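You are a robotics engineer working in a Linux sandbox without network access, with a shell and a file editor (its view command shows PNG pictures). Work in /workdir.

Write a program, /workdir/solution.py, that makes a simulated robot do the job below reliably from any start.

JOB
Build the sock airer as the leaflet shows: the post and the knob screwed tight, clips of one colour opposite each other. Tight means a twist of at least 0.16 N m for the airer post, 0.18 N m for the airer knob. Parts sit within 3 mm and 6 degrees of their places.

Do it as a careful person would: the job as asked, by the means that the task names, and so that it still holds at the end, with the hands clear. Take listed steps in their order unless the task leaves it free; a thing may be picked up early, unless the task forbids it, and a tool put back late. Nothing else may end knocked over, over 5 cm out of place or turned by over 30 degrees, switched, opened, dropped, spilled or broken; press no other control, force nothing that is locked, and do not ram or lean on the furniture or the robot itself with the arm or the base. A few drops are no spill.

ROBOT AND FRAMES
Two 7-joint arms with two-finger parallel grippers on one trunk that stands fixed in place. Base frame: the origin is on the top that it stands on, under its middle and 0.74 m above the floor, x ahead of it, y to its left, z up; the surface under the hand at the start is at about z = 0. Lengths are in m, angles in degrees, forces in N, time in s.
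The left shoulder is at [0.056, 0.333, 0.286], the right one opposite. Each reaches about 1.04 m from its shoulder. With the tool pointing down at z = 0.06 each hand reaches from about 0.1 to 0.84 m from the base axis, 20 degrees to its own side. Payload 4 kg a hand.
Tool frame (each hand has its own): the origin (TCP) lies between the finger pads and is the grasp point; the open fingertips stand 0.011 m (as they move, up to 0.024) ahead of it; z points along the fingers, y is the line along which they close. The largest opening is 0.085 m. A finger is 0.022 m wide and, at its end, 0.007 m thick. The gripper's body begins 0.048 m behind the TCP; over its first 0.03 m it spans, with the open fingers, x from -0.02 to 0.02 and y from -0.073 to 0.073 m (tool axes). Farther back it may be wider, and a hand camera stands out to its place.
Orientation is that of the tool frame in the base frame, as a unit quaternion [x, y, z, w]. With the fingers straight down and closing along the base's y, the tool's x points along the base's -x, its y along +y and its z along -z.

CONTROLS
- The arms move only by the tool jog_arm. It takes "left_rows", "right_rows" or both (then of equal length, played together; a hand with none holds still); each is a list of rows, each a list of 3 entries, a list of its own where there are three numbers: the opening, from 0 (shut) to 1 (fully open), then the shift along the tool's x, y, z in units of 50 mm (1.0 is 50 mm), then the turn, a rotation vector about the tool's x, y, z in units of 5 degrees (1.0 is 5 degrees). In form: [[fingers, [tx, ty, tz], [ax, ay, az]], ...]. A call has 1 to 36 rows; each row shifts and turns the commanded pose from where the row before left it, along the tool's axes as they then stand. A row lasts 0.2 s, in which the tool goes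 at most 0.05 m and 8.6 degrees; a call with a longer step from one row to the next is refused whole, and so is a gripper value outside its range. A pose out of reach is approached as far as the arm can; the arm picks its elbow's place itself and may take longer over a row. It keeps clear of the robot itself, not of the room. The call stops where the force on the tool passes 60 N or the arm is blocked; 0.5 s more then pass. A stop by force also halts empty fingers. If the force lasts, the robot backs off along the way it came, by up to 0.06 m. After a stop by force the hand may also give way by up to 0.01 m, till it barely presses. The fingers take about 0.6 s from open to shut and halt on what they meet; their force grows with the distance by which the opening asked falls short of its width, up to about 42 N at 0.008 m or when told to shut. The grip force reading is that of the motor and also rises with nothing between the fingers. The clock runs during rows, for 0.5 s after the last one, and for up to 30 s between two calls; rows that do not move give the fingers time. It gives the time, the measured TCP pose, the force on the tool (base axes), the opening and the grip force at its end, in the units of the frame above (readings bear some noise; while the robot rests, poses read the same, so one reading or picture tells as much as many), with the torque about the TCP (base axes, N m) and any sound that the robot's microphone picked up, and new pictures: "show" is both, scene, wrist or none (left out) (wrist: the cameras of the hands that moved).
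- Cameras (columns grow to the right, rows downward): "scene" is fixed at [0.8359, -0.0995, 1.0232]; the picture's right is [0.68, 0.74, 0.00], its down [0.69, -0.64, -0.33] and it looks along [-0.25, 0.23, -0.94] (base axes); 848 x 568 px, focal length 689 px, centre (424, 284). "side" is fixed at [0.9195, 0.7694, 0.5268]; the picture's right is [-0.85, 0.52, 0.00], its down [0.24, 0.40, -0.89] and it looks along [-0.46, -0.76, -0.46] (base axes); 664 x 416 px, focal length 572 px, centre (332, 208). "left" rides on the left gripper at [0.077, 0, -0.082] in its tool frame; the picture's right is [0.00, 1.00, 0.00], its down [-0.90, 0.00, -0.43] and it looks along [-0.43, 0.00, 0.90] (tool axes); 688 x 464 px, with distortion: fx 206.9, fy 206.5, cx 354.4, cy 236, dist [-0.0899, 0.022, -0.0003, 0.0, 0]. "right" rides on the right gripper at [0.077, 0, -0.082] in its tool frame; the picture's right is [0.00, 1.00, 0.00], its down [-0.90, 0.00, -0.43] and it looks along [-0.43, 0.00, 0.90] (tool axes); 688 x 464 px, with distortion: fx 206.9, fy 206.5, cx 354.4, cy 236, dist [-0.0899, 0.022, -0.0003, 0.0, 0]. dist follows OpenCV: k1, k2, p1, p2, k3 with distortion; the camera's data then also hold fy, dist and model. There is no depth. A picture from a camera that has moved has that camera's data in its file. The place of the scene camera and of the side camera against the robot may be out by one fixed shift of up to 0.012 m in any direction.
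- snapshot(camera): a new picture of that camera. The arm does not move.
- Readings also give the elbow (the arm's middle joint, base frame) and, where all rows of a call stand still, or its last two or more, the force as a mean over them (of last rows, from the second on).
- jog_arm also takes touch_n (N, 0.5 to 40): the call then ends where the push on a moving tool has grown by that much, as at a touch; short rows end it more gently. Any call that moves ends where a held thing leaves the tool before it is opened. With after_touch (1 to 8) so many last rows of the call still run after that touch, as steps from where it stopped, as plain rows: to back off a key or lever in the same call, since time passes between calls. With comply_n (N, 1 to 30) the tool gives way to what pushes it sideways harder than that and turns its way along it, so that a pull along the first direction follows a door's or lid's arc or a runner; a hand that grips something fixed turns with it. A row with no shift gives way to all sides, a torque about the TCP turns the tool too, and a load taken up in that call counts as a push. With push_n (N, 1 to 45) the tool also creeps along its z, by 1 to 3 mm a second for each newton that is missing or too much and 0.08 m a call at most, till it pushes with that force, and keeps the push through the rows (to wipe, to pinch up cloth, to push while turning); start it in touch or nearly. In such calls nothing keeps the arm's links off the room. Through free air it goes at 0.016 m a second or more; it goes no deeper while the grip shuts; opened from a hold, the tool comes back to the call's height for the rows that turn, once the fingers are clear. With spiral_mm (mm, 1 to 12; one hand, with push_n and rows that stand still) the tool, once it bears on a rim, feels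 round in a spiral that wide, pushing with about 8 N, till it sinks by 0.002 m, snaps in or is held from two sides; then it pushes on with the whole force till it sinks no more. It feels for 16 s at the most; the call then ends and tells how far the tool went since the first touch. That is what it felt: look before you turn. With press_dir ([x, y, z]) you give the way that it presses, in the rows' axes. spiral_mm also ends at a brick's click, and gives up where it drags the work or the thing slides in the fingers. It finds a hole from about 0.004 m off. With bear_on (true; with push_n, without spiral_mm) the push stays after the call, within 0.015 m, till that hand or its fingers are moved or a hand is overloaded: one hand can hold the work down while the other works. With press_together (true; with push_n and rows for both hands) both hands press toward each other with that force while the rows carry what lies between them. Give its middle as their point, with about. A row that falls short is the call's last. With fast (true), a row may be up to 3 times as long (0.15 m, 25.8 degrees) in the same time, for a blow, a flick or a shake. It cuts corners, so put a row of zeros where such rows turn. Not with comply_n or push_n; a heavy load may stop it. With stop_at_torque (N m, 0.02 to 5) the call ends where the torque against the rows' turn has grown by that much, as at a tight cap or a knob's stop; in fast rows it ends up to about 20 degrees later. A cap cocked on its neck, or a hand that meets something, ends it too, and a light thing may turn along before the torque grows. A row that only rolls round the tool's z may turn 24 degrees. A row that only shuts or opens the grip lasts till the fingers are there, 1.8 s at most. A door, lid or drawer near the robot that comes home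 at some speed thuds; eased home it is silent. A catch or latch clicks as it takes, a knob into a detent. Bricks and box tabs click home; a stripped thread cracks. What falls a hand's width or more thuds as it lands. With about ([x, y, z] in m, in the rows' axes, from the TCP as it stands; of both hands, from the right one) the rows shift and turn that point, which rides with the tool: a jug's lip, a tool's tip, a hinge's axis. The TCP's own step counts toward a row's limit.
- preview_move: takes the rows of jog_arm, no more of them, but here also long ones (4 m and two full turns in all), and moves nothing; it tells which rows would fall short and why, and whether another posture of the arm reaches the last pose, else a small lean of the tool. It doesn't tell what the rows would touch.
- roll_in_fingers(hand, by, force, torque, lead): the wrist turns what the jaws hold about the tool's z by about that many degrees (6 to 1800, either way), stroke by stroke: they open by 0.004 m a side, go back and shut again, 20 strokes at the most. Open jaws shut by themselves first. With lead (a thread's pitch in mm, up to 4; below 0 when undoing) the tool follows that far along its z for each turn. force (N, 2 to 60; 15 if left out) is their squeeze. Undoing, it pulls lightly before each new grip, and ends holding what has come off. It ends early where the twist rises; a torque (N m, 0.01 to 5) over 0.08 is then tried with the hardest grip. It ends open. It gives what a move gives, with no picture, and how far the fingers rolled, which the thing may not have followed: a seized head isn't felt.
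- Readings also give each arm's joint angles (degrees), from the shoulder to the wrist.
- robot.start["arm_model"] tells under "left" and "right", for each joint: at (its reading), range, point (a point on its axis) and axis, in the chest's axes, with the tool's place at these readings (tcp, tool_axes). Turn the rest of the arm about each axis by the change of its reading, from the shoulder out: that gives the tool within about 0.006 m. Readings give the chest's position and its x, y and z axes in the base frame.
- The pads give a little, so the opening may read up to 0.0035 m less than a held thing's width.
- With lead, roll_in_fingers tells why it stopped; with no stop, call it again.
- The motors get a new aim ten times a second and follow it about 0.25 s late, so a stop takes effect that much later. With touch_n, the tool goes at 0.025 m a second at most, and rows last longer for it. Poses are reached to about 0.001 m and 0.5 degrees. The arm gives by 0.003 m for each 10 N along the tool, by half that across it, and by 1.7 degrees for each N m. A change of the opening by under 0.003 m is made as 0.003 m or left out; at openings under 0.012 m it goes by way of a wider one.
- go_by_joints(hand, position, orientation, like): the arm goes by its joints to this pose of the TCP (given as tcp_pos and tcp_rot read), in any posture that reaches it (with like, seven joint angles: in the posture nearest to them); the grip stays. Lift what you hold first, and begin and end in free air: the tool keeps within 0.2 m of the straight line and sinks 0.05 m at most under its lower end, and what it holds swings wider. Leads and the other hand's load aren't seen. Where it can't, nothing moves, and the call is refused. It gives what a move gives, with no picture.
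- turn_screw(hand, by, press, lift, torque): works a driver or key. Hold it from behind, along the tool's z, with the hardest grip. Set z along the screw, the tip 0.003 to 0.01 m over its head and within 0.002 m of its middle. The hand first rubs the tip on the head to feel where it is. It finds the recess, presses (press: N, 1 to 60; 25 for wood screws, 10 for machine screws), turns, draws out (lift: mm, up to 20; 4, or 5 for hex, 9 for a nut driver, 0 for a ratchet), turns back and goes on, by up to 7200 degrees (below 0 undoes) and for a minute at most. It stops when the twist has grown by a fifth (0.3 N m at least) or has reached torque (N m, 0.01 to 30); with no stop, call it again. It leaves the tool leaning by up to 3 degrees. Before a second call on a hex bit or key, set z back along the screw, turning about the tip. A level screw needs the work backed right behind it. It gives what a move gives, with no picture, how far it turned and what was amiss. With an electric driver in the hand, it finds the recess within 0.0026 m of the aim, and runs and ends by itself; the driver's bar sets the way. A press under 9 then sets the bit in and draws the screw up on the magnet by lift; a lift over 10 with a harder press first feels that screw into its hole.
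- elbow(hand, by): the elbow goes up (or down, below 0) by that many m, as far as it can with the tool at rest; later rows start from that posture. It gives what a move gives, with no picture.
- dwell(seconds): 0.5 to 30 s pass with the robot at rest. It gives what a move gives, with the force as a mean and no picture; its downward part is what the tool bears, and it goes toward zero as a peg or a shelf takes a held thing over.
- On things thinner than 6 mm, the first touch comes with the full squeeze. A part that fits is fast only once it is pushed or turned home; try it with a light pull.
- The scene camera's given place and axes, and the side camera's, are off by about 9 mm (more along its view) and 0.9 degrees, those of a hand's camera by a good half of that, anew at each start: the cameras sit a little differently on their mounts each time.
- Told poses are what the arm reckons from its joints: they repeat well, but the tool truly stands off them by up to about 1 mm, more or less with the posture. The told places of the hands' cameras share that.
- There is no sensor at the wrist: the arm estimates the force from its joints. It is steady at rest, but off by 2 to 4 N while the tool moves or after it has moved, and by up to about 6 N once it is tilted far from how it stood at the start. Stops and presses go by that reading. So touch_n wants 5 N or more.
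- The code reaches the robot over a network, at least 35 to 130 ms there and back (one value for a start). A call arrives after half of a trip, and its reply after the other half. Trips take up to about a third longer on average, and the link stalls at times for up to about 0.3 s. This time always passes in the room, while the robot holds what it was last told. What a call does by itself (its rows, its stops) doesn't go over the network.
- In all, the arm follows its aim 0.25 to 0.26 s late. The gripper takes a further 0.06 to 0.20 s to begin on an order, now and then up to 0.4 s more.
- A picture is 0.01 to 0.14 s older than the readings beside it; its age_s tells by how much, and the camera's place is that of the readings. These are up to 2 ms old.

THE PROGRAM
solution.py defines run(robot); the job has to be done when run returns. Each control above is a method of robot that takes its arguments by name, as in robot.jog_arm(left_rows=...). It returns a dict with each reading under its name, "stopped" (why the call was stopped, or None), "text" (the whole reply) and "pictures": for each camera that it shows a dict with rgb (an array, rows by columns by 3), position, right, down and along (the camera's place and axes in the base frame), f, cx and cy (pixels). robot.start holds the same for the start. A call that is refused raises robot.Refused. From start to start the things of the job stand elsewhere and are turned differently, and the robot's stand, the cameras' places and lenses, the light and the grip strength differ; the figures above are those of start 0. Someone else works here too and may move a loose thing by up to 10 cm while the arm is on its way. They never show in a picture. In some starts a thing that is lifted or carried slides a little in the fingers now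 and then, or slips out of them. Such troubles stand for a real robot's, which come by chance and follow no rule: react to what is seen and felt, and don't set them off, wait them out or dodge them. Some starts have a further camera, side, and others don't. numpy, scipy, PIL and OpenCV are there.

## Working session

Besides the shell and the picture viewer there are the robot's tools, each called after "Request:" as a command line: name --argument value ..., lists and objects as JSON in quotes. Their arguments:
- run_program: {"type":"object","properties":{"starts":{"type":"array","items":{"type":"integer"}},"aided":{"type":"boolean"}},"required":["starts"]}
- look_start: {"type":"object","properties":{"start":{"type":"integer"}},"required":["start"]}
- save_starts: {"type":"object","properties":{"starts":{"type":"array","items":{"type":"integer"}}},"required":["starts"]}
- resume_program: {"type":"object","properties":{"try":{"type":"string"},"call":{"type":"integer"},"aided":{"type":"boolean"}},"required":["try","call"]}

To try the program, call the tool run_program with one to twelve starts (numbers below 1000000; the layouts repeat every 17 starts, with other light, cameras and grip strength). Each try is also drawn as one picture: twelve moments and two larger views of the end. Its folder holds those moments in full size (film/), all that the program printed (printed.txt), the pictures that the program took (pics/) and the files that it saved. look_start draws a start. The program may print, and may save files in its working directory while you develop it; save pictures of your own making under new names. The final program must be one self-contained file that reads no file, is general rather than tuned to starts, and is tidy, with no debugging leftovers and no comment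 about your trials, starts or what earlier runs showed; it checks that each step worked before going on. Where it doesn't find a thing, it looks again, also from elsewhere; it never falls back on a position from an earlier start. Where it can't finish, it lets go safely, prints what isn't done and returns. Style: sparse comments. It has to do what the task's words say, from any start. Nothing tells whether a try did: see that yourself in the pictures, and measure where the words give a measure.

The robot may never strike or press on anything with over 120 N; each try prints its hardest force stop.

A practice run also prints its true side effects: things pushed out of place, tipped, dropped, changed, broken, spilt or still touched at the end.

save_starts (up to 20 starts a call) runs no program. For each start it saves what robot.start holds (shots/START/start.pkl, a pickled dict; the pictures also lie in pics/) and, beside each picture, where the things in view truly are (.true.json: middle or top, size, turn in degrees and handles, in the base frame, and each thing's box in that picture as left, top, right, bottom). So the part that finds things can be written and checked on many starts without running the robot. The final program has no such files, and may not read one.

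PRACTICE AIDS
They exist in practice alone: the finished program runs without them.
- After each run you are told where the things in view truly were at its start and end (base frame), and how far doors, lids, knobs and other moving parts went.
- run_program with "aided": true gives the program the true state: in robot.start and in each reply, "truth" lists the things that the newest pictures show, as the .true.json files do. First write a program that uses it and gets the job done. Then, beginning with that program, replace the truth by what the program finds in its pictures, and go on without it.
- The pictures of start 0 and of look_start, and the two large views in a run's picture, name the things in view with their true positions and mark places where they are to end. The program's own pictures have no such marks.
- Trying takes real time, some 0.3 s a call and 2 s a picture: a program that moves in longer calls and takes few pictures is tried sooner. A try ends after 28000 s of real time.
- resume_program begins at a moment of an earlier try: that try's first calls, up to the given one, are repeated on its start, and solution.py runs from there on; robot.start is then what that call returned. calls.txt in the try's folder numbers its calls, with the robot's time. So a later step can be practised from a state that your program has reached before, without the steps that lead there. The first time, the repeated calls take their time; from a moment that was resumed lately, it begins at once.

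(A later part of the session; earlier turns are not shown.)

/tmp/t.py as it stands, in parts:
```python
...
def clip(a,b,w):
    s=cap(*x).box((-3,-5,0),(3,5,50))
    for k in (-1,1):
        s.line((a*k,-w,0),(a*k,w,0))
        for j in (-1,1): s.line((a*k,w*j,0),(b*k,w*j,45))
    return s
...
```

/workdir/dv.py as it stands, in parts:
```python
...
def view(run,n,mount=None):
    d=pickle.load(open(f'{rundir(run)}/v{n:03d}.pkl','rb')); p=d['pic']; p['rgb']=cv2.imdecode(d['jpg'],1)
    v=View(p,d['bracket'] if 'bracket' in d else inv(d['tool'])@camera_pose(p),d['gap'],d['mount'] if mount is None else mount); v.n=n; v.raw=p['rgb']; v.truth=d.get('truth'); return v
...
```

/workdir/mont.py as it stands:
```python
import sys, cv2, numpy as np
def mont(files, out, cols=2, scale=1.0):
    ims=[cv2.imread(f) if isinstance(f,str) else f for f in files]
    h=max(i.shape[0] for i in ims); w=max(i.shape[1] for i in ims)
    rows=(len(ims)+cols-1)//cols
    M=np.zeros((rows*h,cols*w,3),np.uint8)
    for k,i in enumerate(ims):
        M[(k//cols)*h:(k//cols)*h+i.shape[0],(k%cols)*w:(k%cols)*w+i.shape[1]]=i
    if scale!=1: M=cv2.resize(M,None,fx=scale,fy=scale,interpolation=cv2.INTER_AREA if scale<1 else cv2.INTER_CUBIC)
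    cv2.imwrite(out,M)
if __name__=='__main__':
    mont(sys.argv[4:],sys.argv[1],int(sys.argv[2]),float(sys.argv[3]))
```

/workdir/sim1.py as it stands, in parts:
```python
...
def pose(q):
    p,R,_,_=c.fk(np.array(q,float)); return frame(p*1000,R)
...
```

```bash
cd /workdir && cat src/e_job.py
```

```text
# ---------------------------------------------------------------- the job

POST_TRAY, MIDDLE, ARM_TRAY = (510, -280), (490, 0), (510, 300)
CLIP_COLOURS = ('blue', 'orange', 'blue', 'orange')
ATTEMPTS = 6
SLANT = 15  # a lying part is taken at this lean, so that the hand stays above level when the part stands
FIRM = 0.26  # N m, with a margin over what counts as tight


def pinch(point, heading, width, lean=0.0):
    """The tool pose whose fingertips, shut to this width, end at the point."""
    return pointing(point, heading, lean) @ shift(z=-finger_reach(width))


class Job:
    def __init__(self, robot):
        self.left, self.right = Hand(robot, 'left'), Hand(robot, 'right')
        self.axis, self.heading = np.array(MIDDLE, float), 0.0
        self.built = [(FOOT, np.eye(4))]
        self.mark, self.top = (FOOT, 0), RACK + 15
        self.cross, self.arm_seats = None, ARM_SEATS

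    # ------------------------------------------------------------ looking

    def base(self):
        return place(self.axis, 0, self.heading)

    def standing(self, *left_out, base=None):
        """What is built so far, where it now stands."""
        base = self.base() if base is None else base
        return [(shape, base @ seat) for shape, seat in self.built if shape not in left_out]

    def crowding(self, tool):
        """How much too near the airer the hand would be, going down at this pose."""
        radius = SOCKET + EYE + 14 if any(shape is ARM for shape, _ in self.built) else 40
        return max(0, radius + 45 - norm(carry(tool, BULK)[:, :2] - self.axis, axis=1).min())

    def make_way(self, hand):
        (self.left if hand is self.right else self.right).park()

    def find(self, hand, name, spot, near, z=0):
        """Looks for a thing from one place after another; gives the view and the poses found."""
        self.make_way(hand)
        for aside in ((0, 0), (-50, 90), (-50, -90), (60, 0)):
            view = hand.look((*np.add(near[:2], aside), z), 317 - z)
            poses = spot(view)
            if poses:
                return view, poses
        raise Trouble(f'{name} is nowhere to be seen')

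    def close_look(self, hand, point, distance, headings=range(0, 360, 15)):
        crowding = {heading: self.crowding(viewpoint(point, distance, heading)) for heading in headings}
        free = [heading for heading in headings if crowding[heading] == min(crowding.values())]
        return hand.look(point, distance, hand.easy_heading(point, free))

    def locate(self, views, stages=4):
        """Finds the airer again by the part that shows its place best, searching ever more widely."""
        shape, z = self.mark
        left_out, turns = (ARM, DISC) if shape is self.cross else (shape,), shape in (HUB, self.cross)
        found, least = None, 0.5
        for far, span, turn in ((0, 0, 0), (0, 8, 10), (0, 8, 45), (120, 5, 10))[:stages]:
            guess = self.base() @ shift(z=z)
            guess = search(shape, guess, views, np.array([far, far, 0, 0, 0, 0]), guess)
            pose, support = fit(shape, guess, views, (span + 4, span + 4, 0.7, 0, 0, turns * (turn + 6)),
                                (span, span, 0, 0, 0, turns * turn), among=self.standing(*left_out, base=guess @ shift(z=-z)))
            if support > least:
                found, least = pose, support + 0.04
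            if least > 0.8:
                break
        if found is None:
            raise Trouble('the airer is not where it was')
        self.axis, self.heading = found[:2, 3], bearing(found[:2, 0])

    def look_at_airer(self, hand, heading=None):
        self.make_way(hand)
        view = hand.look((*self.axis, 0), 325, heading, lead=0)
        self.locate([view])
        return view

    def refit(self, view, shape, seat):
        """How far above its seat a part is seen, how it leans, and the share of its edges that are there."""
        wanted = self.base() @ seat
        pose, support = fit(shape, wanted, [view], (1, 1, 3, 1.5, 1.5, 5), (2, 2, 0, 0, 0, 8), among=self.standing(shape))
        return pose[2, 3] - wanted[2, 3], tilt(pose), support

    def sits(self, hand, shape, seat, colour):
        """Looks from two places whether a part is on its seat. The small ones are told by their colour."""
        self.make_way(hand)
        for aside in (0, 70):
            middle = carry(self.base(), seat[:3, 3] * (0.5, 0.5, 0)) + carry(yaw(heading_of(hand.pose)), (0, aside, 0))
            view = hand.look(middle, 345, lead=0)
            view.screens.append((shape, self.base() @ seat))
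            self.locate([view])
            view.screens.pop()
            rise, lean, support = self.refit(view, shape, seat)
            if colour:
                support = view.share(colour, carry(self.base() @ seat, shape.crown(8.5)))
            note('sits', rise, lean, support)
            if support > 0.58 and abs(rise) < 8 and lean < 6:
                return True
        return False

    def calibrate(self, hand, hub, lowest):
        """Finds how the hand's camera sits on its mount, from several views of the hub."""
        hand.mount[:] = 0
        views, seen, among = [], [], self.standing(HUB, FOOT)
        first = hand.easy_heading(hub[:3, 3], hand.outward(hub[:3, 3]) + np.array([-90, 90]))
        inward = carry(yaw(hand.outward(hub[:3, 3])), (-70, 0, 0))
        for turn, higher, aside in ((0, 110, 0), (0, 0, 0), (180, 0, 0), (180, 110, 0), (180, 55, 1)):
            hand.travel(pointing((*hub[:2, 3], lowest + higher) + aside * inward, first + turn), lowest)
            views.append(hand.snap())
            pose, support = fit(HUB, hub, views[-1:], (15, 15, 12, 0, 0, 5), (20, 20, 18, 0, 0, 0), among=among)
            if support < 0.5:
                raise Trouble('the hub is not where it was')
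            seen.append(pose[:3, 3] - hub[:3, 3])
        system = np.concatenate([np.c_[np.eye(3)[:, :2], -view.told[:3, :3]] for view in views])
        solution = np.linalg.lstsq(system, np.concatenate(seen), rcond=None)[0]
        hand.mount[:3] = solution[2:]
        if fit(HUB, shift(*solution[:2]) @ hub, views, (5, 5, 0.3, 0, 0, 5), among=among, mount=hand.mount)[1] < 0.72:
            raise Trouble('the views of the hub do not agree')

    def prepare_right(self):
        self.axis = self.find(self.right, 'the foot', spot_foot, self.axis)[1][0][:2, 3]
        view, (hub, *_) = self.find(self.right, 'the hub', spot_hub, POST_TRAY)
        posts = spot_post(view)
        self.calibrate(self.right, place(hub[:2, 3], floor_at(view, hub[:2, 3]), bearing(hub[:2, 0])),
                       100 if posts and lying(posts[0]) else 185)

    def prepare_left(self):
        self.look_at_airer(self.right)
        self.make_way(self.left)
        self.calibrate(self.left, self.base() @ shift(z=COLLAR), 200)

    # ------------------------------------------------------------ taking

    def grasp(self, hand, tool, width, slack, height=CLEAR, part=None):
        """Closes the fingers at this pose. False if something was in their way."""
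        hand.set_gap(width + slack)
        hand.travel(shift(z=28) @ tool, height)
        if part and fit(*part, [hand.snap()], (1, 1, 1, 0, 0, 0), (1.5, 1.5, 0, 0, 0, 0))[1] < 0.33:
            raise Trouble('a part is not where it was')
        if not hand.feel(tool, 3, 7) and hand.pose[2, 3] > tool[2, 3] + 2:
            hand.rise(height)
            return False
        hand.set_gap(0)
        if not width - 4.5 < hand.gap < width + 2:
            raise Trouble('the fingers did not close on the part')
        return True

    def take(self, hand, shape, pose, grips, height, points=None):
        """Takes a part by the first of the grips (tool, width, slack) that has room."""
        if points is not None:
            grips = sorted(grips, key=lambda grip: self.crowding(grip[0]) - min(1.5, room(grip[0], grip[1] + grip[2], points)))
        for tool, width, slack in grips[:3]:
            brushes = max(map(self.crowding, hand.path(tool, 38))) > self.crowding(tool) + 5
            if self.grasp(hand, tool, width, slack, CLEAR if brushes else height, (shape, pose)):
                hand.load, hand.held, hand.width, hand.source = shape, inv(hand.pose) @ pose, hand.gap, hand.pose
                return hand.move(shift(z=25) @ hand.aim, 8)
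        raise Trouble('the fingers find no room beside the part')

    def take_round(self, hand, shape, pose, depth, width, points):
        headings = hand.outward(pose[:3, 3]) + np.arange(60, 301, 30)
        headings = sorted(headings, key=lambda heading: abs(wrap(heading - heading_of(hand.pose))))
        grips = [(pinch(carry(pose, (0, 0, depth)), heading, width), width, 10) for heading in headings]
        self.take(hand, shape, pose, grips, 80, points)

    def take_post(self, hand):
        self.look_at_airer(hand)
        view, (pose, *_) = self.find(hand, 'the post', spot_post, POST_TRAY)
        if not lying(pose):
            heading = hand.easy_heading(pose[:3, 3])
            pose = self.confirmed(refit_post(hand.look(carry(pose, (0, 0, 90)), 200, heading, lead=0.3), pose))
            return self.take(hand, POST, pose, [(pointing(carry(pose, (0, 0, 99)), heading), 30, 16)], 190)
        points, floor = obstacles(view, carry(pose, (0, 0, 43))), floor_at(view, carry(pose, (0, 0, 60)))
        pose = self.confirmed(refit_post(self.close_look(hand, carry(pose, (0, 0, 65)), 170), pose))
        grips = [(ahead(pinch((*carry(pose, (0, 0, along))[:2], floor + 5), bearing(-pose[:2, 2]), width, -SLANT), 3),
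                  width, 7) for along, width in ((79, 30), (46, 22), (38, 22), (30, 22))]
        self.take(hand, POST, pose, grips, 110, points)
        hand.rise(200)

    def take_hub(self, hand):
        view, (pose, *_) = self.find(hand, 'the hub', spot_hub, POST_TRAY)
        points = obstacles(view, pose[:3, 3])
        headings = [hand.easy_heading(pose[:3, 3], bearing(pose[:2, 0]) + np.array([k, k + 180])) for k in (0, 90)]
        view = hand.look(carry(pose, (0, 0, 20)), 150, headings[0])
        pose = self.confirmed(fit(HUB, pose, [view], TURNING, (5, 5, 0, 0, 0, 5)))
        headings = [heading + wrap(bearing(pose[:2, 0]) - heading, 90) for heading in headings]
        self.take(hand, HUB, pose, [(pinch(carry(pose, (0, 0, 3)), heading, 56), 56, 9) for heading in headings], 80, points)

    def take_arm(self, hand):
        poses = self.find(hand, 'an arm', lambda view: spot_arms(view, self.standing()), ARM_TRAY, RACK)[1]
        pose = min(poses, key=lambda pose: pose[0, 3])
        view = hand.look(carry(pose, (60, 0, 28)), 150, bearing(-pose[:2, 0]))
        pose = self.confirmed(fit(ARM, pose, [view], TURNING, (4, 4, 0, 0, 0, 0)))
        self.take(hand, ARM, pose, [(pinch(carry(pose, (5, 0, 19)), bearing(-pose[:2, 0]), 13), 13, 12)], 130)

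    def take_disc(self, hand):
        view, (pose, *_) = self.find(hand, 'the lock disc', spot_disc, POST_TRAY)
        points = obstacles(view, pose[:3, 3])
        view = self.close_look(hand, carry(pose, (0, 0, 10)), 150)
        pose = self.confirmed(fit(DISC, pose, [view], SLIDING, (5, 5, 0, 0, 0, 0)))
        self.take_round(hand, DISC, pose, 1.3, 54, points)

    def take_knob(self, hand):
        view, (pose, *_) = self.find(hand, 'the knob', lambda view: spot_knob(view, self.standing()), POST_TRAY)
        middle = carry(pose, (0, 0, 10))
        points, floor = obstacles(view, middle), floor_at(view, middle)
        view = self.close_look(hand, middle, 145)
        poses = spot_knob(view, self.standing())
        pose = self.confirmed(refit_knob(view, poses[0]) if poses else (None, 0), 0.42)
        if not lying(pose):
            return self.take_round(hand, KNOB, pose, 3, 30, points)
        tool = pinch((*carry(pose, (0, 0, 12))[:2], floor + 6.5), bearing(-pose[:2, 2]), 30, -SLANT)
        self.take(hand, KNOB, pose, [(ahead(tool, 1), 30, 12)], 100)

    def take_clip(self, hand, colour, lean):
        def spot(view):
            return spot_upright(view, CAP, colour, 78, (300, 1100), RACK - 66, self.standing())

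        pose = self.find(hand, f'a {colour} clip', spot, ARM_TRAY, RACK)[1][0]
        heading = hand.easy_heading(pose[:3, 3], (-90, 90))
        pose = self.confirmed(fit(CAP, pose, [hand.look(carry(pose, (0, 0, 78)), 140, heading)], SLIDING, (4, 4, 0, 0, 0, 0)))
        pose = place(pose[:2, 3], pose[2, 3], heading)
        tips = carry(pose, (0, 0, 67 + 11 * np.sin(np.radians(lean))))
        self.take(hand, CLIP, pose, [(ahead(pinch(tips, heading, 26, lean), -lean / 5), 26, 10)], 130)
        hand.move(shift(z=55) @ hand.aim, 12)

    @staticmethod
    def confirmed(found, least=0.5):
        if found[1] < least:
            raise Trouble('a part is not where it was')
        return found[0]

    # ------------------------------------------------------------ setting

    def view_load(self, hand):
        """Takes a picture and finds the held part in it, also after it has slid between the pads."""
        view = hand.snap()
        pose, pads, among = view.tool @ hand.held, view.tool @ shift(z=15), self.standing()
        found = fit(hand.load, pose, [view], (0.7, 0.7, 0.7, 0.7, 0.7, 0.7), about=pads, among=among)
        for turn, play, enough in ((0, 0, 0.85), (0, 10, 0.85), (20, 10, 0.55), (-20, 10, 0.55)):
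            if found[1] < enough:
                guess = pads @ pitch(turn) @ inv(pads) @ pose
                slid = fit(hand.load, guess, [view], (5, 0.7, 5, 0.7, 5, 0.7), (10, 0, 12, 0, play, 0), pads, among)
                found = slid if slid[1] > found[1] + 0.06 else found
        if found[1] < 0.35:
            raise Trouble('the part is not in the fingers as it should be')
        hand.held = inv(view.tool) @ found[0]
        view.screens.append((hand.load, found[0]))
        return view

    def follow(self, views, leaning):
        """Finds the airer from all views. Unless the hand hides it, the last one must show it where it was."""
        axis = self.axis
        if not leaning:
            self.locate(views[-1:], 2)
            if norm(self.axis - axis) > 6:
                raise Trouble('the airer has moved')
        self.axis, heading = axis, self.heading  # the hub turns freely, so only the last view tells its heading
        self.locate(views, 1)
        self.heading = heading

    def set_in(self, hand, seat, entry, headings, press, slack):
        """Lowers the held part onto its seat, which it begins to enter so far above it."""
        def tool_at(height):
            pivot = frame((self.base() @ seat)[:3, 3])
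            tool = shift(z=height) @ self.base() @ seat @ inv(hand.held)
            return tool if heading is None else pivot @ yaw(heading - heading_of(tool)) @ inv(pivot) @ tool

        def shortfall():
            self.view_load(hand)
            note('depth', hand.pose[2, 3] - tool_at(0)[2, 3], hand.pose[:2, 3] - tool_at(0)[:2, 3], tilt(hand.pose @ hand.held))
            return hand.pose[2, 3] - tool_at(0)[2, 3]

        leaning, over = tilt(inv(hand.held)) < 138, max(entry, self.top - seat[2, 3]) + 18
        heading = None if headings is None else hand.easy_heading(self.axis, headings)
        if heading is not None and leaning:
            for heading in np.sign(hand.shoulder[1]) * np.array([70, 85, 100]):
                if not hand.overreach(shift(30) @ tool_at(over)):
                    break
        views = []
        for offset in ((120, 75), (120, -75)) if leaning else ((77, 0),):
            hand.travel(ahead(tool_at(over), *offset), tool_at(over)[2, 3])
            views.append(self.view_load(hand))
            self.locate(views[-1:])
        hand.move(tool_at(over), 25)
        if over > entry + 30:
            hand.move(tool_at(entry + 18), 12)
        for _ in range(3):
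            if not hand.feel(tool_at(entry + 5), 1.2):
                hand.move(shift(z=6) @ hand.aim, 3)
            self.follow(views + [self.view_load(hand)], leaning)
            off = untwist(inv(tool_at(entry + 5) @ hand.held) @ hand.pose @ hand.held)
            note('off', off)
            if norm(off[:2]) < 1.2 and norm(off[3:]) < 1.5:
                break
        hand.feel(tool_at(entry + 3), 0.25)
        if hand.feel(tool_at(entry - 4), 0.4):
            hand.feel(tool_at(-press), 1.2)
        short = shortfall()
        if press > 0 and slack < short < entry + 3:
            hand.play([hand.aim] * 5, push_n=8, spiral_mm=2.5, press_dir=(-hand.pose[2, :3]).tolist())
            note('spiral', hand.stopped)
            short = shortfall()
        if not -3.3 < short <= slack:
            hand.move(shift(z=entry + 8 - short) @ hand.aim, 5)
            raise Trouble('the part does not go in')

    def mount(self, hand, take, shape, seat, entry, headings=None, colour=None, press=5, slack=3):
        """Fetches a part, sets it on the airer and makes sure that it sits there."""
        if hand.load or hand.source is None or not self.sits(hand, shape, seat, colour):
            if not hand.load:
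                take(hand)
            self.set_in(hand, seat, entry, headings, press, slack)
            hand.let_go(8 if shape is ARM else 14)
            if not self.sits(hand, shape, seat, colour):
                raise Trouble('the part does not sit in its place')
        hand.source = None
        self.built.append((shape, seat))

    # ------------------------------------------------------------ screwing

    def run_down(self, hand, tool):
        """Rolls the part down its thread till it bears."""
        if not self.grasp(hand, tool, 30, 14):
            raise Trouble('the fingers cannot get round the part')
        for _ in range(3):
            hand.call('roll_in_fingers', hand=hand.side, by=1440, force=20, torque=0.12, lead=1.5)
            if hand.stopped:
                break
        hand.set_gap(44)
        hand.withdraw()

    def tighten(self, hand, tool, width):
        """Turns a part up to a firm twist. Where the pads or the foot slip first, the hand bears down as well."""
        if not self.grasp(hand, tool, width, 16):
            raise Trouble('the fingers cannot get round the part')
        for press in ({}, dict(push_n=20, bear_on=True)):
            if press:
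                hand.play([hand.aim] * 6, **press)
                hand.opening = 0
                hand.play([hand.aim] * 4, **press)
            start = heading_of(hand.pose)
            hand.play([hand.aim @ yaw(angle) for angle in np.arange(1, 31) * 1.5], stop_at_torque=0.55, **press)
            loaded, halted = hand.torque[2], 'torque' in (hand.stopped or '')
            hand.set_gap(width + 16)
            note('twist', wrap(start - heading_of(hand.pose)), loaded, hand.torque[2], halted)
            if halted or loaded - hand.torque[2] > FIRM:
                return hand.withdraw()
        raise Trouble('the part does not get tight')

    def settle(self, hand, shape, z):
        """Notes that the last part is screwed down to this height, and checks it."""
        hand.move(shift(z=35) @ hand.aim)
        self.built[-1] = (shape, shift(z=z))
        if self.refit(hand.snap(), shape, shift(z=z))[0] > 2.5:
            raise Trouble('the part is not screwed down')

    # ------------------------------------------------------------ the steps

    def set_post(self):
        self.mount(self.right, self.take_post, POST, shift(z=BOSS + 5), STUD_TOP - BOSS - 5, range(0, 360, 15))
        self.top = POST_TOP + 5

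    def run_post_down(self):
        heading = self.right.outward(self.axis) + 180
        self.look_at_airer(self.right, heading)
        self.run_down(self.right, pointing((*self.axis, COLLAR + 14), heading))

    def tighten_post(self):
        hand, heading = self.right, self.right.outward(self.axis) + 210
        self.look_at_airer(hand, heading)
        self.tighten(hand, pointing((*self.axis, POST_TOP - PALM + 6), heading), 30)
        self.settle(hand, POST, BOSS)

    def set_hub(self):
        self.heading = self.left.outward(self.axis) + 45
        self.mount(self.right, self.take_hub, HUB, shift(z=COLLAR), POST_TOP - COLLAR, self.heading + np.arange(0, 360, 90))
        self.built[-1], self.mark = (HUB, shift(z=COLLAR)), (HUB, COLLAR)

    def set_arm(self, number):
        self.mount(self.left, self.take_arm, ARM, ARM_SEATS[number], 18)

    def set_disc(self):
        self.mount(self.right, self.take_disc, DISC, shift(z=ARM_TOP + 0.7), POST_TOP - ARM_TOP,
                   self.heading + np.arange(45, 360, 90))
        self.mark = (DISC, ARM_TOP + 0.7)

    def set_knob(self):
        self.mount(self.right, self.take_knob, KNOB, shift(z=DISC_TOP + 3), POST_TOP - DISC_TOP - 3, range(0, 360, 15), 'teal')
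        self.top = KNOB_TOP + 3

    def run_knob_down(self):
        heading = self.right.outward(self.axis) + 180
        self.look_at_airer(self.right, heading)
        self.run_down(self.right, pinch((*self.axis, DISC_TOP + 6), heading, 30))

    def tighten_knob(self):
        hand, heading = self.right, self.right.outward(self.axis) + 210
        wire = loop_heading(self.look_at_airer(hand, heading), self.axis)
        self.tighten(hand, pinch((*self.axis, DISC_TOP + 23.5), heading + wrap(wire - heading, 180), 4), 4.5)
        self.settle(hand, KNOB, DISC_TOP)

    def arm_skews(self, hand):
        """Finds the hub and tells how far each arm is turned in its socket."""
        self.mark = (HUB, COLLAR)
        view = self.look_at_airer(hand)
        arm_seats, among = [], self.standing(ARM)
        for seat in ARM_SEATS:
            pose = self.confirmed(fit(ARM, self.base() @ seat, [view], (0.4, 0.4, 0.5, 0, 0, 9), (0, 0, 0, 0, 0, 10), among=among))
            arm_seats.append(inv(self.base()) @ pose)
        self.built = [part for part in self.built if part[0] is not ARM] + [(ARM, seat) for seat in arm_seats]
        self.arm_seats, self.cross = arm_seats, cross_of(arm_seats)
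        self.mark = (self.cross, 0)
        note('skews', np.array([wrap(bearing(seat[:2, 0]), 90) for seat in arm_seats]), self.axis, self.heading)
        return [wrap(bearing(seat[:2, 0]), 90) for seat in arm_seats]

    def align_arms(self):
        """The knob can drag the arms round in their sockets; they are pinched back before it is tight."""
        hand = min((self.left, self.right), key=lambda hand: norm(hand.shoulder[:2] - self.axis))
        skews = self.arm_skews(self.right)
        for allowed in (1.5, 2.0, 2.5):
            if np.abs(skews).max() < allowed:
                break
            if hand is self.left:
                self.look_at_airer(hand)
            for seat, skew in zip(ARM_SEATS, skews):
                if abs(skew) > 1.5:
                    bar = self.base() @ seat @ shift(45, 0, 20)
                    heading = hand.easy_heading(bar[:3, 3], bearing(bar[:2, 0]) + np.array([0, 180]))
                    if self.grasp(hand, pinch(bar[:3, 3], heading, 13), 13, 22):
                        hand.let_go(22)
            skews = self.arm_skews(hand)

    def clip_seat(self, number):
        return self.arm_seats[number] @ shift(EYE, 0, 28 - 66)

    def set_clip(self, number):
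        hand, seat, colour = self.left, self.clip_seat(number), CLIP_COLOURS[number]
        cap = carry(self.base() @ seat, (0, 0, 67 + 76))
        facing = hand.outward(cap) + 180
        lean = next((lean for lean in (0, 10, 20) if not hand.overreach(pinch(cap, facing, 26, lean))), 30)
        self.mount(hand, lambda hand: self.take_clip(hand, colour, lean), CLIP, seat, 66,
                   facing + np.array([0] if lean else [-60, 0, 60]), colour, press=-1, slack=7)

    def finish(self):
        for number, colour in enumerate(CLIP_COLOURS[:3]):
            if not self.sits(self.left, CLIP, self.clip_seat(number), colour):
                raise Trouble(f'one of the {colour} clips is no longer in its eye')
        self.left.park()

    def steps(self):
        return [('finding the parts', self.prepare_right),
                ('setting the post on the foot', self.set_post),
                ('screwing the post down', self.run_post_down),
                ('tightening the post', self.tighten_post),
                ('setting the hub', self.set_hub),
                ('finding the hub again', self.prepare_left),
                *((f'setting arm {n + 1}', partial(self.set_arm, n)) for n in range(4)),
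                ('setting the lock disc', self.set_disc),
                ('setting the knob', self.set_knob),
                ('screwing the knob down', self.run_knob_down),
                ('lining up the arms', self.align_arms),
                ('tightening the knob', self.tighten_knob),
                ('finding the eyes', partial(self.arm_skews, self.left)),
                *((f'hanging clip {n + 1}', partial(self.set_clip, n)) for n in range(4)),
                ('the last check', self.finish)]

    def persist(self, step):
        for attempt in range(ATTEMPTS):
            try:
                for hand in (self.left, self.right) if attempt else ():
                    hand.get_clear()
                return step()
            except Trouble as trouble:
                note('TROUBLE', trouble)
                if attempt == ATTEMPTS - 1:
                    raise

    def give_up(self):
        for hand in (self.left, self.right):
            for action in (hand.get_clear, hand.put_back, hand.park):
                try:
                    action()
                except Trouble as trouble:
                    print(trouble)


def run(robot):
    job = Job(robot)
    steps = job.steps()
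    for number, (_, step) in enumerate(steps):
        try:
            job.persist(step)
        except Trouble as trouble:
            job.give_up()
            print(f'Stopped, as {trouble}. Not done:', ', '.join(name for name, _ in steps[number:]))
            return
    print('The airer is built.')
```

```bash
cd /workdir && cat dev.py devlib.py stub.sh build.py ed.py lg.sh dv.py tru.py; cat solution.py; ls runs | tail -30
```

```text
# development harness: runs src/*.py with logging, saved views and checkpoints
import sys,glob,pickle,re,time,traceback,os
import numpy as np
sys.path.insert(0,'/workdir')
np.set_printoptions(precision=2,suppress=True,linewidth=220)
G={}
ROOT='/workdir/src'
def load():
    for f in sorted(glob.glob(ROOT+'/[a-z]_*.py')): exec(compile(open(f).read(),f,'exec'),G)
    return G
LOG=[]; STATE={'calls':0,'time':0,'pics':0}
def extra(r): return ' | '.join(l for l in r['text'].split('\n') if l and not re.match(r'(left|right)_|chest|time',l))[:400]
def fmt(a):
    if isinstance(a,dict) and 'text' in a: return extra(a)
    if isinstance(a,(float,np.floating)): return f'{a:.2f}'
    return str(a)
def log(*a):
    LOG.append(f"[{STATE['calls']} t{STATE['time']:.0f} p{STATE['pics']}] "+' '.join(map(fmt,a)))
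    open('log.txt','a').write(LOG[-1]+'\n')
class Wrap:
    def __init__(s,r): s._r=r; s.start=r.start; s.Refused=r.Refused
    def __getattr__(s,n):
        f=getattr(s._r,n)
        def g(**k):
            STATE['calls']+=1; r=f(**k); STATE['time']=r.get('time',STATE['time'])
            if n=='dwell': pass
            elif n!='snapshot':
                h='left' if 'left_rows' in k or k.get('hand')=='left' else 'right'
                o={a:b for a,b in k.items() if 'rows' not in a and a not in('hand','position','orientation','like','press_dir')}
                log('   ',n,h[0],len(k.get(h+'_rows',[])),o or '',np.array(r[h+'_tcp_pos'])*1000,'F',r[h+'_force'],'Tz',r[h+'_torque'][2],'w',round(r[h+'_width']*1000,1),'q',np.round(r[h+'_joint angles']).astype(int),r['stopped'] or '',*( [r] if re.search('sound|heard|thud|click|crack',r['text']) else []))
            else: STATE['last']=r
            return r
        return g
def instrument():
    G['note']=lambda *a:log('NOTE',*a)
    H=G['Hand']; snap=H.snap
    def mysnap(self):
        v=snap(self); STATE['pics']+=1; v.n=STATE['pics']; p=dict(STATE['last']['pictures'][self.side]); p.pop('rgb')
        pickle.dump(dict(pic=p,jpg=G['cv2'].imencode('.png',STATE['last']['pictures'][self.side]['rgb'])[1],tool=self.pose,bracket=self.bracket,gap=self.gap,mount=self.mount.copy(),side=self.side,joints=self.joints,truth=STATE['last'].get('truth')),open(f'v{v.n:03d}.pkl','wb')); return v
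    H.snap=mysnap
    fit=G['fit']; names={id(v):k for k,v in G.items() if isinstance(v,G['Shape'])}
    def myfit(shape,pose,views,sigma,*a,**k):
        p,s=fit(shape,pose,views,sigma,*a,**k); d=G['untwist'](np.linalg.inv(pose)@p)
        log('  fit',names.get(id(shape),'CROSS'),[v.n for v in views],f'{s:.2f}',p[:3,3],'tilt',G['tilt'](p),'hd',G['bearing'](p[:2,0]),'d',d,*(['mount',k['mount']] if k.get('mount') is not None else []))
        FITS.append((names.get(id(shape),'CROSS'),[v.n for v in views],p,s,pose)); return p,s
    G['fit']=myfit
FITS=[]
def pack(job):
    names={id(v):k for k,v in G.items() if isinstance(v,G['Shape'])}
    d={k:v for k,v in job.__dict__.items() if k not in('left','right','built','mark','cross')}; d['mark']=(names.get(id(job.mark[0]),'CROSS'),job.mark[1])
    d['built']=[(names[id(s)],p) for s,p in getattr(job,'built',[])]
    d['hands']={h:{k:getattr(getattr(job,h),k) for k in('mount','opening','bracket','skew')} for h in('left','right')}
    return d
def make(robot,ck=None,at=None):
    load(); instrument()
    if ck:
        st=pickle.load(open(ck,'rb')); am=st['arm_model']; r=robot.dwell(seconds=0.5); r['arm_model']=am; r['pictures']={h:dict(position=[0,0,0],right=[1,0,0],down=[0,1,0],along=[0,0,1]) for h in('left','right')}; robot.start=r
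        STATE['calls']=(at or st['calls'])+1
    w=Wrap(robot); job=G['Job'](w)
    if ck:
        d=st['job']
        for h,v in d.pop('hands').items(): getattr(job,h).__dict__.update(v); getattr(job,h).read(r)
        b=d.pop('built'); job.__dict__.update(d); job.cross=G['cross_of'](job.arm_seats) if job.mark[0]=='CROSS' else None; job.mark=(G.get(job.mark[0],job.cross),job.mark[1])
        if b: job.built=[(G[n],p) for n,p in b]
    return job,w
def checkpoint(job,w,name):
    pickle.dump(dict(job=pack(job),calls=STATE['calls'],arm_model=w.start['arm_model']),open(f'ck_{name}.pkl','wb'))
def main(robot,first=0,last=99,ck=None,after=None,at=None):
    job,w=make(robot,ck,at)
    try:
        for i,(name,step) in enumerate(job.steps()):
            if first<=i<=last:
                checkpoint(job,w,i); log('STEP',i,name); job.persist(step)
            if i==last+1: checkpoint(job,w,i); log('STEP',i)
        if after: after(job,w)
    except Exception as e:
        log('FAIL',repr(e),traceback.format_exc().split('\n')[-7:-1] if not isinstance(e,G['Trouble']) else [l.strip()[-40:] for l in traceback.format_exc().split('\n') if 'File' in l])
    pickle.dump(FITS,open('fits.pkl','wb'))
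    print('\n'.join(l for l in LOG if re.search('FAIL|TROUBLE',l))[:1500]); print(LOG[-1][:40])
import numpy as np, pickle, cv2
from scipy.spatial.transform import Rotation as Rot
A=np.array
def unit(v): v=A(v,float); return v/np.linalg.norm(v)
def Rz(d): return Rot.from_euler('z',d,degrees=True).as_matrix()
def Ry(d): return Rot.from_euler('y',d,degrees=True).as_matrix()
def Rx(d): return Rot.from_euler('x',d,degrees=True).as_matrix()
DOWN=np.diag([-1.,1,-1])
def down(yaw=0,pitch=0): return Rz(yaw)@DOWN@Ry(pitch)
class Dev:
    def __init__(s,robot):
        s.r=robot; s.last=robot.start; s.open={h:min(1,robot.start[h+'_width']/0.085) for h in('left','right')}; s.n=0; s.log=[]
        s.truth=robot.start.get('truth')
    def pose(s,h): return A(s.last[h+'_tcp_pos']),Rot.from_quat(s.last[h+'_tcp_rot']).as_matrix()
    def rows(s,h,p,R,grip=None,step=0.045,ang=8,start=None):
        p0,R0=start or s.pose(h)
        if grip is not None: s.open[h]=grip
        rv=Rot.from_matrix(R0.T@R).as_rotvec()
        n=int(max(1,np.ceil(np.linalg.norm(A(p)-p0)/step),np.ceil(np.degrees(np.linalg.norm(rv))/ang)))
        out=[];Rc=R0
        for i in range(n):
            out.append([s.open[h],(Rc.T@(A(p)-p0)/n/0.05).tolist(),(np.degrees(rv)/n/5).tolist()])
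            Rc=Rc@Rot.from_rotvec(rv/n).as_matrix()
        return out
    def jog(s,h,rows,**k):
        for i in range(0,len(rows),36):
            s.last=s.r.jog_arm(**{h+'_rows':rows[i:i+36]},**k)
            if s.last['stopped']: print('STOP',s.last['stopped']); break
        return s.last
    def go(s,h,p,R=None,grip=None,step=0.045,ang=8,**k):
        if R is None: R=s.pose(h)[1]
        r=s.jog(h,s.rows(h,p,R,grip,step,ang),**k)
        q,Q=s.pose(h)
        print(f"go {h} t={r['time']:.1f} p={np.round(q,4)} err={np.round((q-A(p))*1000,1)} {np.degrees(np.linalg.norm(Rot.from_matrix(Q.T@R).as_rotvec())):.2f} F={r[h+'_force']} T={r[h+'_torque']} w={r[h+'_width']} g={r[h+'_grip_force']}")
        return r
    def grip(s,h,g):
        s.open[h]=g
        r=s.jog(h,[[g,[0,0,0],[0,0,0]]]*2)
        print('grip',h,g,r[h+'_width'],r[h+'_grip_force'],r[h+'_force']); return r
    def snap(s,cam,name=None):
        r=s.r.snapshot(camera=cam); r={**s.last,**r}
        pickle.dump(r,open(f'snap_{name or s.n}.pkl','wb')); s.n+=1
        return r['pictures'][cam]
    def find(s,name): return [t for t in s.truth if t['name']==name]
    def look(s,h,target,dist,yaw,pitch,name=None):
        R=down(yaw,pitch)
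        cam=A(target)-R@A([-0.43,0,0.9])*dist
        s.go(h,cam-R@A([0.077,0,-0.082]),R)
        return s.snap(h,name)
def gbj(d,h,p,R,like=None):
    k={} if like is None else {'like':[float(x) for x in like]}
    d.last=r=d.r.go_by_joints(hand=h,position=[float(x) for x in p],orientation=Rot.from_matrix(R).as_quat().tolist(),**k)
    print('gbj',r['time'],r[h+'_tcp_pos'],r[h+'_joint angles'],r['stopped']); return r
def tr(d,*names,cam='scene'):
    r=d.r.snapshot(camera=cam)
    print('   TRUE',[(t['name'].split()[-1],t.get('centre'),t.get('yaw'),t.get('tilt')) for t in r.get('truth',[]) if any(n in t['name'] and 'tray' not in t['name'] for n in names)]); return r
def extra(r):
    import re
    return ' | '.join(l for l in r['text'].split('\n') if not re.match(r'(left|right)_|chest|time',l))
#!/bin/bash
# freezes src for a dev run and writes the stub
d=/workdir/frozen/$(date +%d%H%M%S); mkdir -p $d; cp /workdir/src/*.py $d
cat > /workdir/solution.py <<E2
import sys
sys.path.insert(0,"/workdir")
import dev
dev.ROOT="$d"
def run(robot): dev.main(robot${1:+, $1})
E2
# joins src/*.py into one self-contained file
import glob,re,sys
s=''.join(open(f).read() for f in sorted(glob.glob('/workdir/src/[a-z]_*.py')))
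s=re.sub(r'(?m)^ *note\(.*\)\n','',s)
s=s.replace("except Trouble as trouble:\n                if attempt","except Trouble:\n                if attempt")
open(sys.argv[1] if len(sys.argv)>1 else '/workdir/solution.py','w').write(s)
def sub(f,old,new,count=1):
    s=open(f).read(); assert s.count(old)>=1,(f,old); open(f,'w').write(s.replace(old,new,count))
def between(f,a,b,new):
    s=open(f).read(); i=s.index(a); j=s.index(b,i); open(f,'w').write(s[:i]+new+s[j:])
A,B,C,D,E=['src/'+n+'.py' for n in('a_core','b_parts','c_hand','d_find','e_job')]
#!/bin/bash
# lg.sh RUN[.START] [first call [last call [grep [width]]]] : compact log
r=${1%%.*}; s=${1#*.}; [ "$s" = "$1" ] && s='*'
f=$(ls -d /workdir/runs/$(printf %03d $r)_start$s | head -1)/log.txt
awk -v a="${2:-0}" -v b="${3:-99999}" '{n=substr($1,2)+0} n>=a && n<=b' $f | sed -E 's/ +/ /g; s/\[ /[/g; s/ \]/]/g; s/jog_arm/j/; s/stopped in row ([0-9]+) \([a-z]+ hand\): the (force|torque)[^;]*;[^[]*/STOP\1 /; s/ tilt 0.00//' | grep -E "${4:-.}" | cut -c1-${5:-230}
import sys,pickle,glob,json,time
for _f in sorted(glob.glob('/workdir/src/[a-z]_*.py')): exec(compile(open(_f).read(),_f,'exec'))
from mont import mont
CROSS=cross_of(ARM_SEATS)
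np.set_printoptions(precision=2,suppress=True,linewidth=200)
def snap(run,name,cam,mount=np.zeros(6)):
    r=pickle.load(open(f'/workdir/runs/{run}/snap_{name}.pkl','rb'))
    tool=frame(1000*np.array(r[cam+'_tcp_pos']),Rotation.from_quat(r[cam+'_tcp_rot']).as_matrix())
    return View(r['pictures'][cam],inv(tool)@camera_pose(r['pictures'][cam]),1000*r[cam+'_width'],mount)
def overlay(v,items,size=440,pad=12,among=()):
    P=np.concatenate([v.pixels(v.edges(s,p,among)[0]) for s,p in items]+[np.zeros((0,2))])
    if not len(P): P=np.array([[0,0],[680,460.]])
    c=(P.min(0)+P.max(0))/2; h=(P.max(0)-P.min(0)).max()/2+pad; k=size/(2*h)
    M=np.array([[k,0,size/2-k*c[0]],[0,k,size/2-k*c[1]]])
    im=np.clip(cv2.warpAffine(v.rgb,M,(size,size),flags=cv2.INTER_CUBIC),0,255).astype(np.uint8)[:,:,::-1].copy()
    for p in P@M[:,:2].T+M[:,2]: cv2.circle(im,(int(p[0]*16),int(p[1]*16)),16,(0,0,255),-1,cv2.LINE_AA,4)
    return im
def merit(shape,pose,V,among=()):
    t=n=0
    for v in V:
        P,N=v.edges(shape,pose,among)
        if not len(P): continue
        f,w,_=v.trace(P,N,1.5); m=((v.pixels(P)-f)*N).sum(1); t+=(w*np.exp(-(m/.5)**2)).sum(); n+=len(P)
    return t/n
def tune(make,x,items,sigma,steps=(1,.5,.25,.12)):
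    x=np.array(x,float); items=[list(i) for i in items]
    def f(x):
        s=make(*x); return np.mean([merit(s,fit(s,p,V,sigma)[0] if refit else p,V) for p,V in items])
    for st in steps:
        for rep in range(2):
            for i in items: i[0]=fit(make(*x),i[0],i[1],sigma)[0]
            refit=False; b=f(x)
            for k in range(len(x)):
                for d in(st,-st):
                    for _ in range(3):
                        y=x.copy(); y[k]+=d; c=f(y)
                        if c>b: x,b=y,c
                        else: break
        print(st,x,round(b,3))
    return x,[i[0] for i in items]
def rundir(n):
    r,_,s=str(n).partition('.'); return glob.glob(f'/workdir/runs/{int(r):03d}_start{s or "*"}')[0]
def view(run,n,mount=None):
    d=pickle.load(open(f'{rundir(run)}/v{n:03d}.pkl','rb')); p=d['pic']; p['rgb']=cv2.imdecode(d['jpg'],1)
    v=View(p,d['bracket'] if 'bracket' in d else inv(d['tool'])@camera_pose(p),d['gap'],d['mount'] if mount is None else mount); v.n=n; v.raw=p['rgb']; v.truth=d.get('truth'); return v
def fits(run): return pickle.load(open(f'{rundir(run)}/fits.pkl','rb'))
def show(run,ns,cols=3,size=440,out='view/a.png',pad=25):
    F=fits(run); ims=[]
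    for n in ns:
        v=view(run,abs(n)); L={}
        for name,vs,p,s,_ in F:
            if abs(n) in vs and (name not in L or s>=L[name][1]-.06): L[name]=(p,s)
        im=overlay(v,[(globals()[k],p) for k,(p,s) in L.items()] if n>0 else [],size,pad)
        cv2.putText(im,f'{abs(n)} '+' '.join(f'{k} {s:.2f}' for k,(p,s) in L.items()),(4,16),0,.5,(0,255,255),1); ims.append(im)
    mont(ims,out,cols)
if __name__=='__main__': show(sys.argv[1],[int(a) for a in sys.argv[2:]])
# tru.py RUN.START name-regex [first last]: prints the true place of things in the saved views whenever it changes
import sys,pickle,glob,re,numpy as np
r,_,s=sys.argv[1].partition('.'); d=glob.glob(f'/workdir/runs/{int(r):03d}_start{s or "*"}')[0]; last={}
for f in sorted(glob.glob(d+'/v*.pkl')):
    n=int(f[-7:-4])
    if len(sys.argv)>3 and not int(sys.argv[3])<=n<=int(sys.argv[4]): continue
    t=pickle.load(open(f,'rb')).get('truth') or []
    if isinstance(t,dict): t=t['things']
    for x in t:
        if 'centre' in x and re.search(sys.argv[2],x['name']):
            k=(x['name'],tuple(x['centre']),x.get('yaw'))
            if k not in last: print(n,x['name'],x['centre'],x.get('yaw'),x.get('size'))
            last[k]=1
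import sys
sys.path.insert(0,"/workdir")
import dev
dev.ROOT="/workdir/frozen/29024749"
def run(robot): dev.main(robot)
032_start20
032_start21
032_start25
032_start28
032_start30
032_start32
033_start22
033_start23
033_start24
033_start26
033_start27
033_start29
033_start31
033_start33
033_start34
033_start37
033_start45
033_start47
034_start22
034_start24
034_start26
034_start28
034_start31
034_start34
034_start35
034_start36
034_start37
034_start38
034_start41
034_start45
```

```bash
cd /workdir && cat > t_22.py <<'E'
from dv import *
import sys
ims=[]
for run,n in (('34.22',91),('34.22',92),('34.22',93),('34.22',94),('34.34',33),('34.34',114)):
    v=view(run,n)
    ims.append(np.clip(v.rgb,0,255).astype(np.uint8)[:,:,::-1].copy())
    print(run,n,v.side if hasattr(v,'side') else '',v.pose[:3,3],'gain',v.rgb.mean((0,1))/v.raw.mean((0,1)))
mont(ims,'view/a.png',3)
E
python3 t_22.py; ./lg.sh 34.22 0 9999 'STEP|TROUBLE' | tail -20; ./lg.sh 34.34 0 9999 'STEP|TROUBLE'
```

```text
34.22 91  [517.2  273.53 315.85] gain [0.65 0.71 0.69]
34.22 92  [465.4  362.52 315.66] gain [0.6  0.64 0.63]
34.22 93  [453.13 182.89 316.57] gain [0.73 0.76 0.73]
34.22 94  [561.74 273.9  316.07] gain [0.58 0.63 0.61]
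34.34 33  [505.91 275.73 306.16] gain [0.63 0.72 0.8 ]
34.34 114  [513.9  274.41 306.38] gain [0.6  0.69 0.76]
[139 t300 p26] STEP 5 finding the hub again
[162 t330 p32] STEP 6 setting arm 1
[198 t386 p39] STEP 7 setting arm 2
[234 t437 p46] STEP 8 setting arm 3
[270 t493 p53] STEP 9 setting arm 4
[306 t551 p60] STEP 10 setting the lock disc
[343 t607 p67] STEP 11 setting the knob
[357 t622 p70] NOTE TROUBLE a part is not where it was
[396 t676 p77] STEP 12 screwing the knob down
[409 t779 p78] STEP 13 lining up the arms
[413 t783 p79] STEP 14 tightening the knob
[427 t808 p81] STEP 15 finding the eyes
[433 t819 p82] STEP 16 hanging clip 1
[474 t883 p90] STEP 17 hanging clip 2
[487 t896 p94] NOTE TROUBLE a orange clip is nowhere to be seen
[501 t910 p98] NOTE TROUBLE a orange clip is nowhere to be seen
[515 t924 p102] NOTE TROUBLE a orange clip is nowhere to be seen
[529 t938 p106] NOTE TROUBLE a orange clip is nowhere to be seen
[543 t952 p110] NOTE TROUBLE a orange clip is nowhere to be seen
[557 t966 p114] NOTE TROUBLE a orange clip is nowhere to be seen
[0 t0 p0] STEP 0 finding the parts
[27 t33 p7] STEP 1 setting the post on the foot
[75 t113 p16] STEP 2 screwing the post down
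[88 t216 p17] STEP 3 tightening the post
[103 t238 p19] STEP 4 setting the hub
[139 t297 p26] STEP 5 finding the hub again
[162 t327 p32] STEP 6 setting arm 1
[175 t341 p36] NOTE TROUBLE an arm is nowhere to be seen
[189 t355 p40] NOTE TROUBLE an arm is nowhere to be seen
[203 t369 p44] NOTE TROUBLE an arm is nowhere to be seen
[217 t382 p48] NOTE TROUBLE an arm is nowhere to be seen
[231 t396 p52] NOTE TROUBLE an arm is nowhere to be seen
[274 t458 p61] STEP 7 setting arm 2
[310 t509 p68] STEP 8 setting arm 3
[349 t567 p76] STEP 9 setting arm 4
[391 t630 p85] STEP 10 setting the lock disc
[428 t686 p92] STEP 11 setting the knob
[465 t738 p99] STEP 12 screwing the knob down
[478 t842 p100] STEP 13 lining up the arms
[499 t870 p103] STEP 14 tightening the knob
[516 t901 p105] STEP 15 finding the eyes
[522 t911 p106] STEP 16 hanging clip 1
[560 t972 p113] STEP 17 hanging clip 2
[573 t986 p117] NOTE TROUBLE a orange clip is nowhere to be seen
[618 t1052 p126] STEP 18 hanging clip 3
[656 t1110 p133] STEP 19 hanging clip 4
[669 t1124 p137] NOTE TROUBLE a orange clip is nowhere to be seen
[708 t1185 p144] STEP 20 the last check
```

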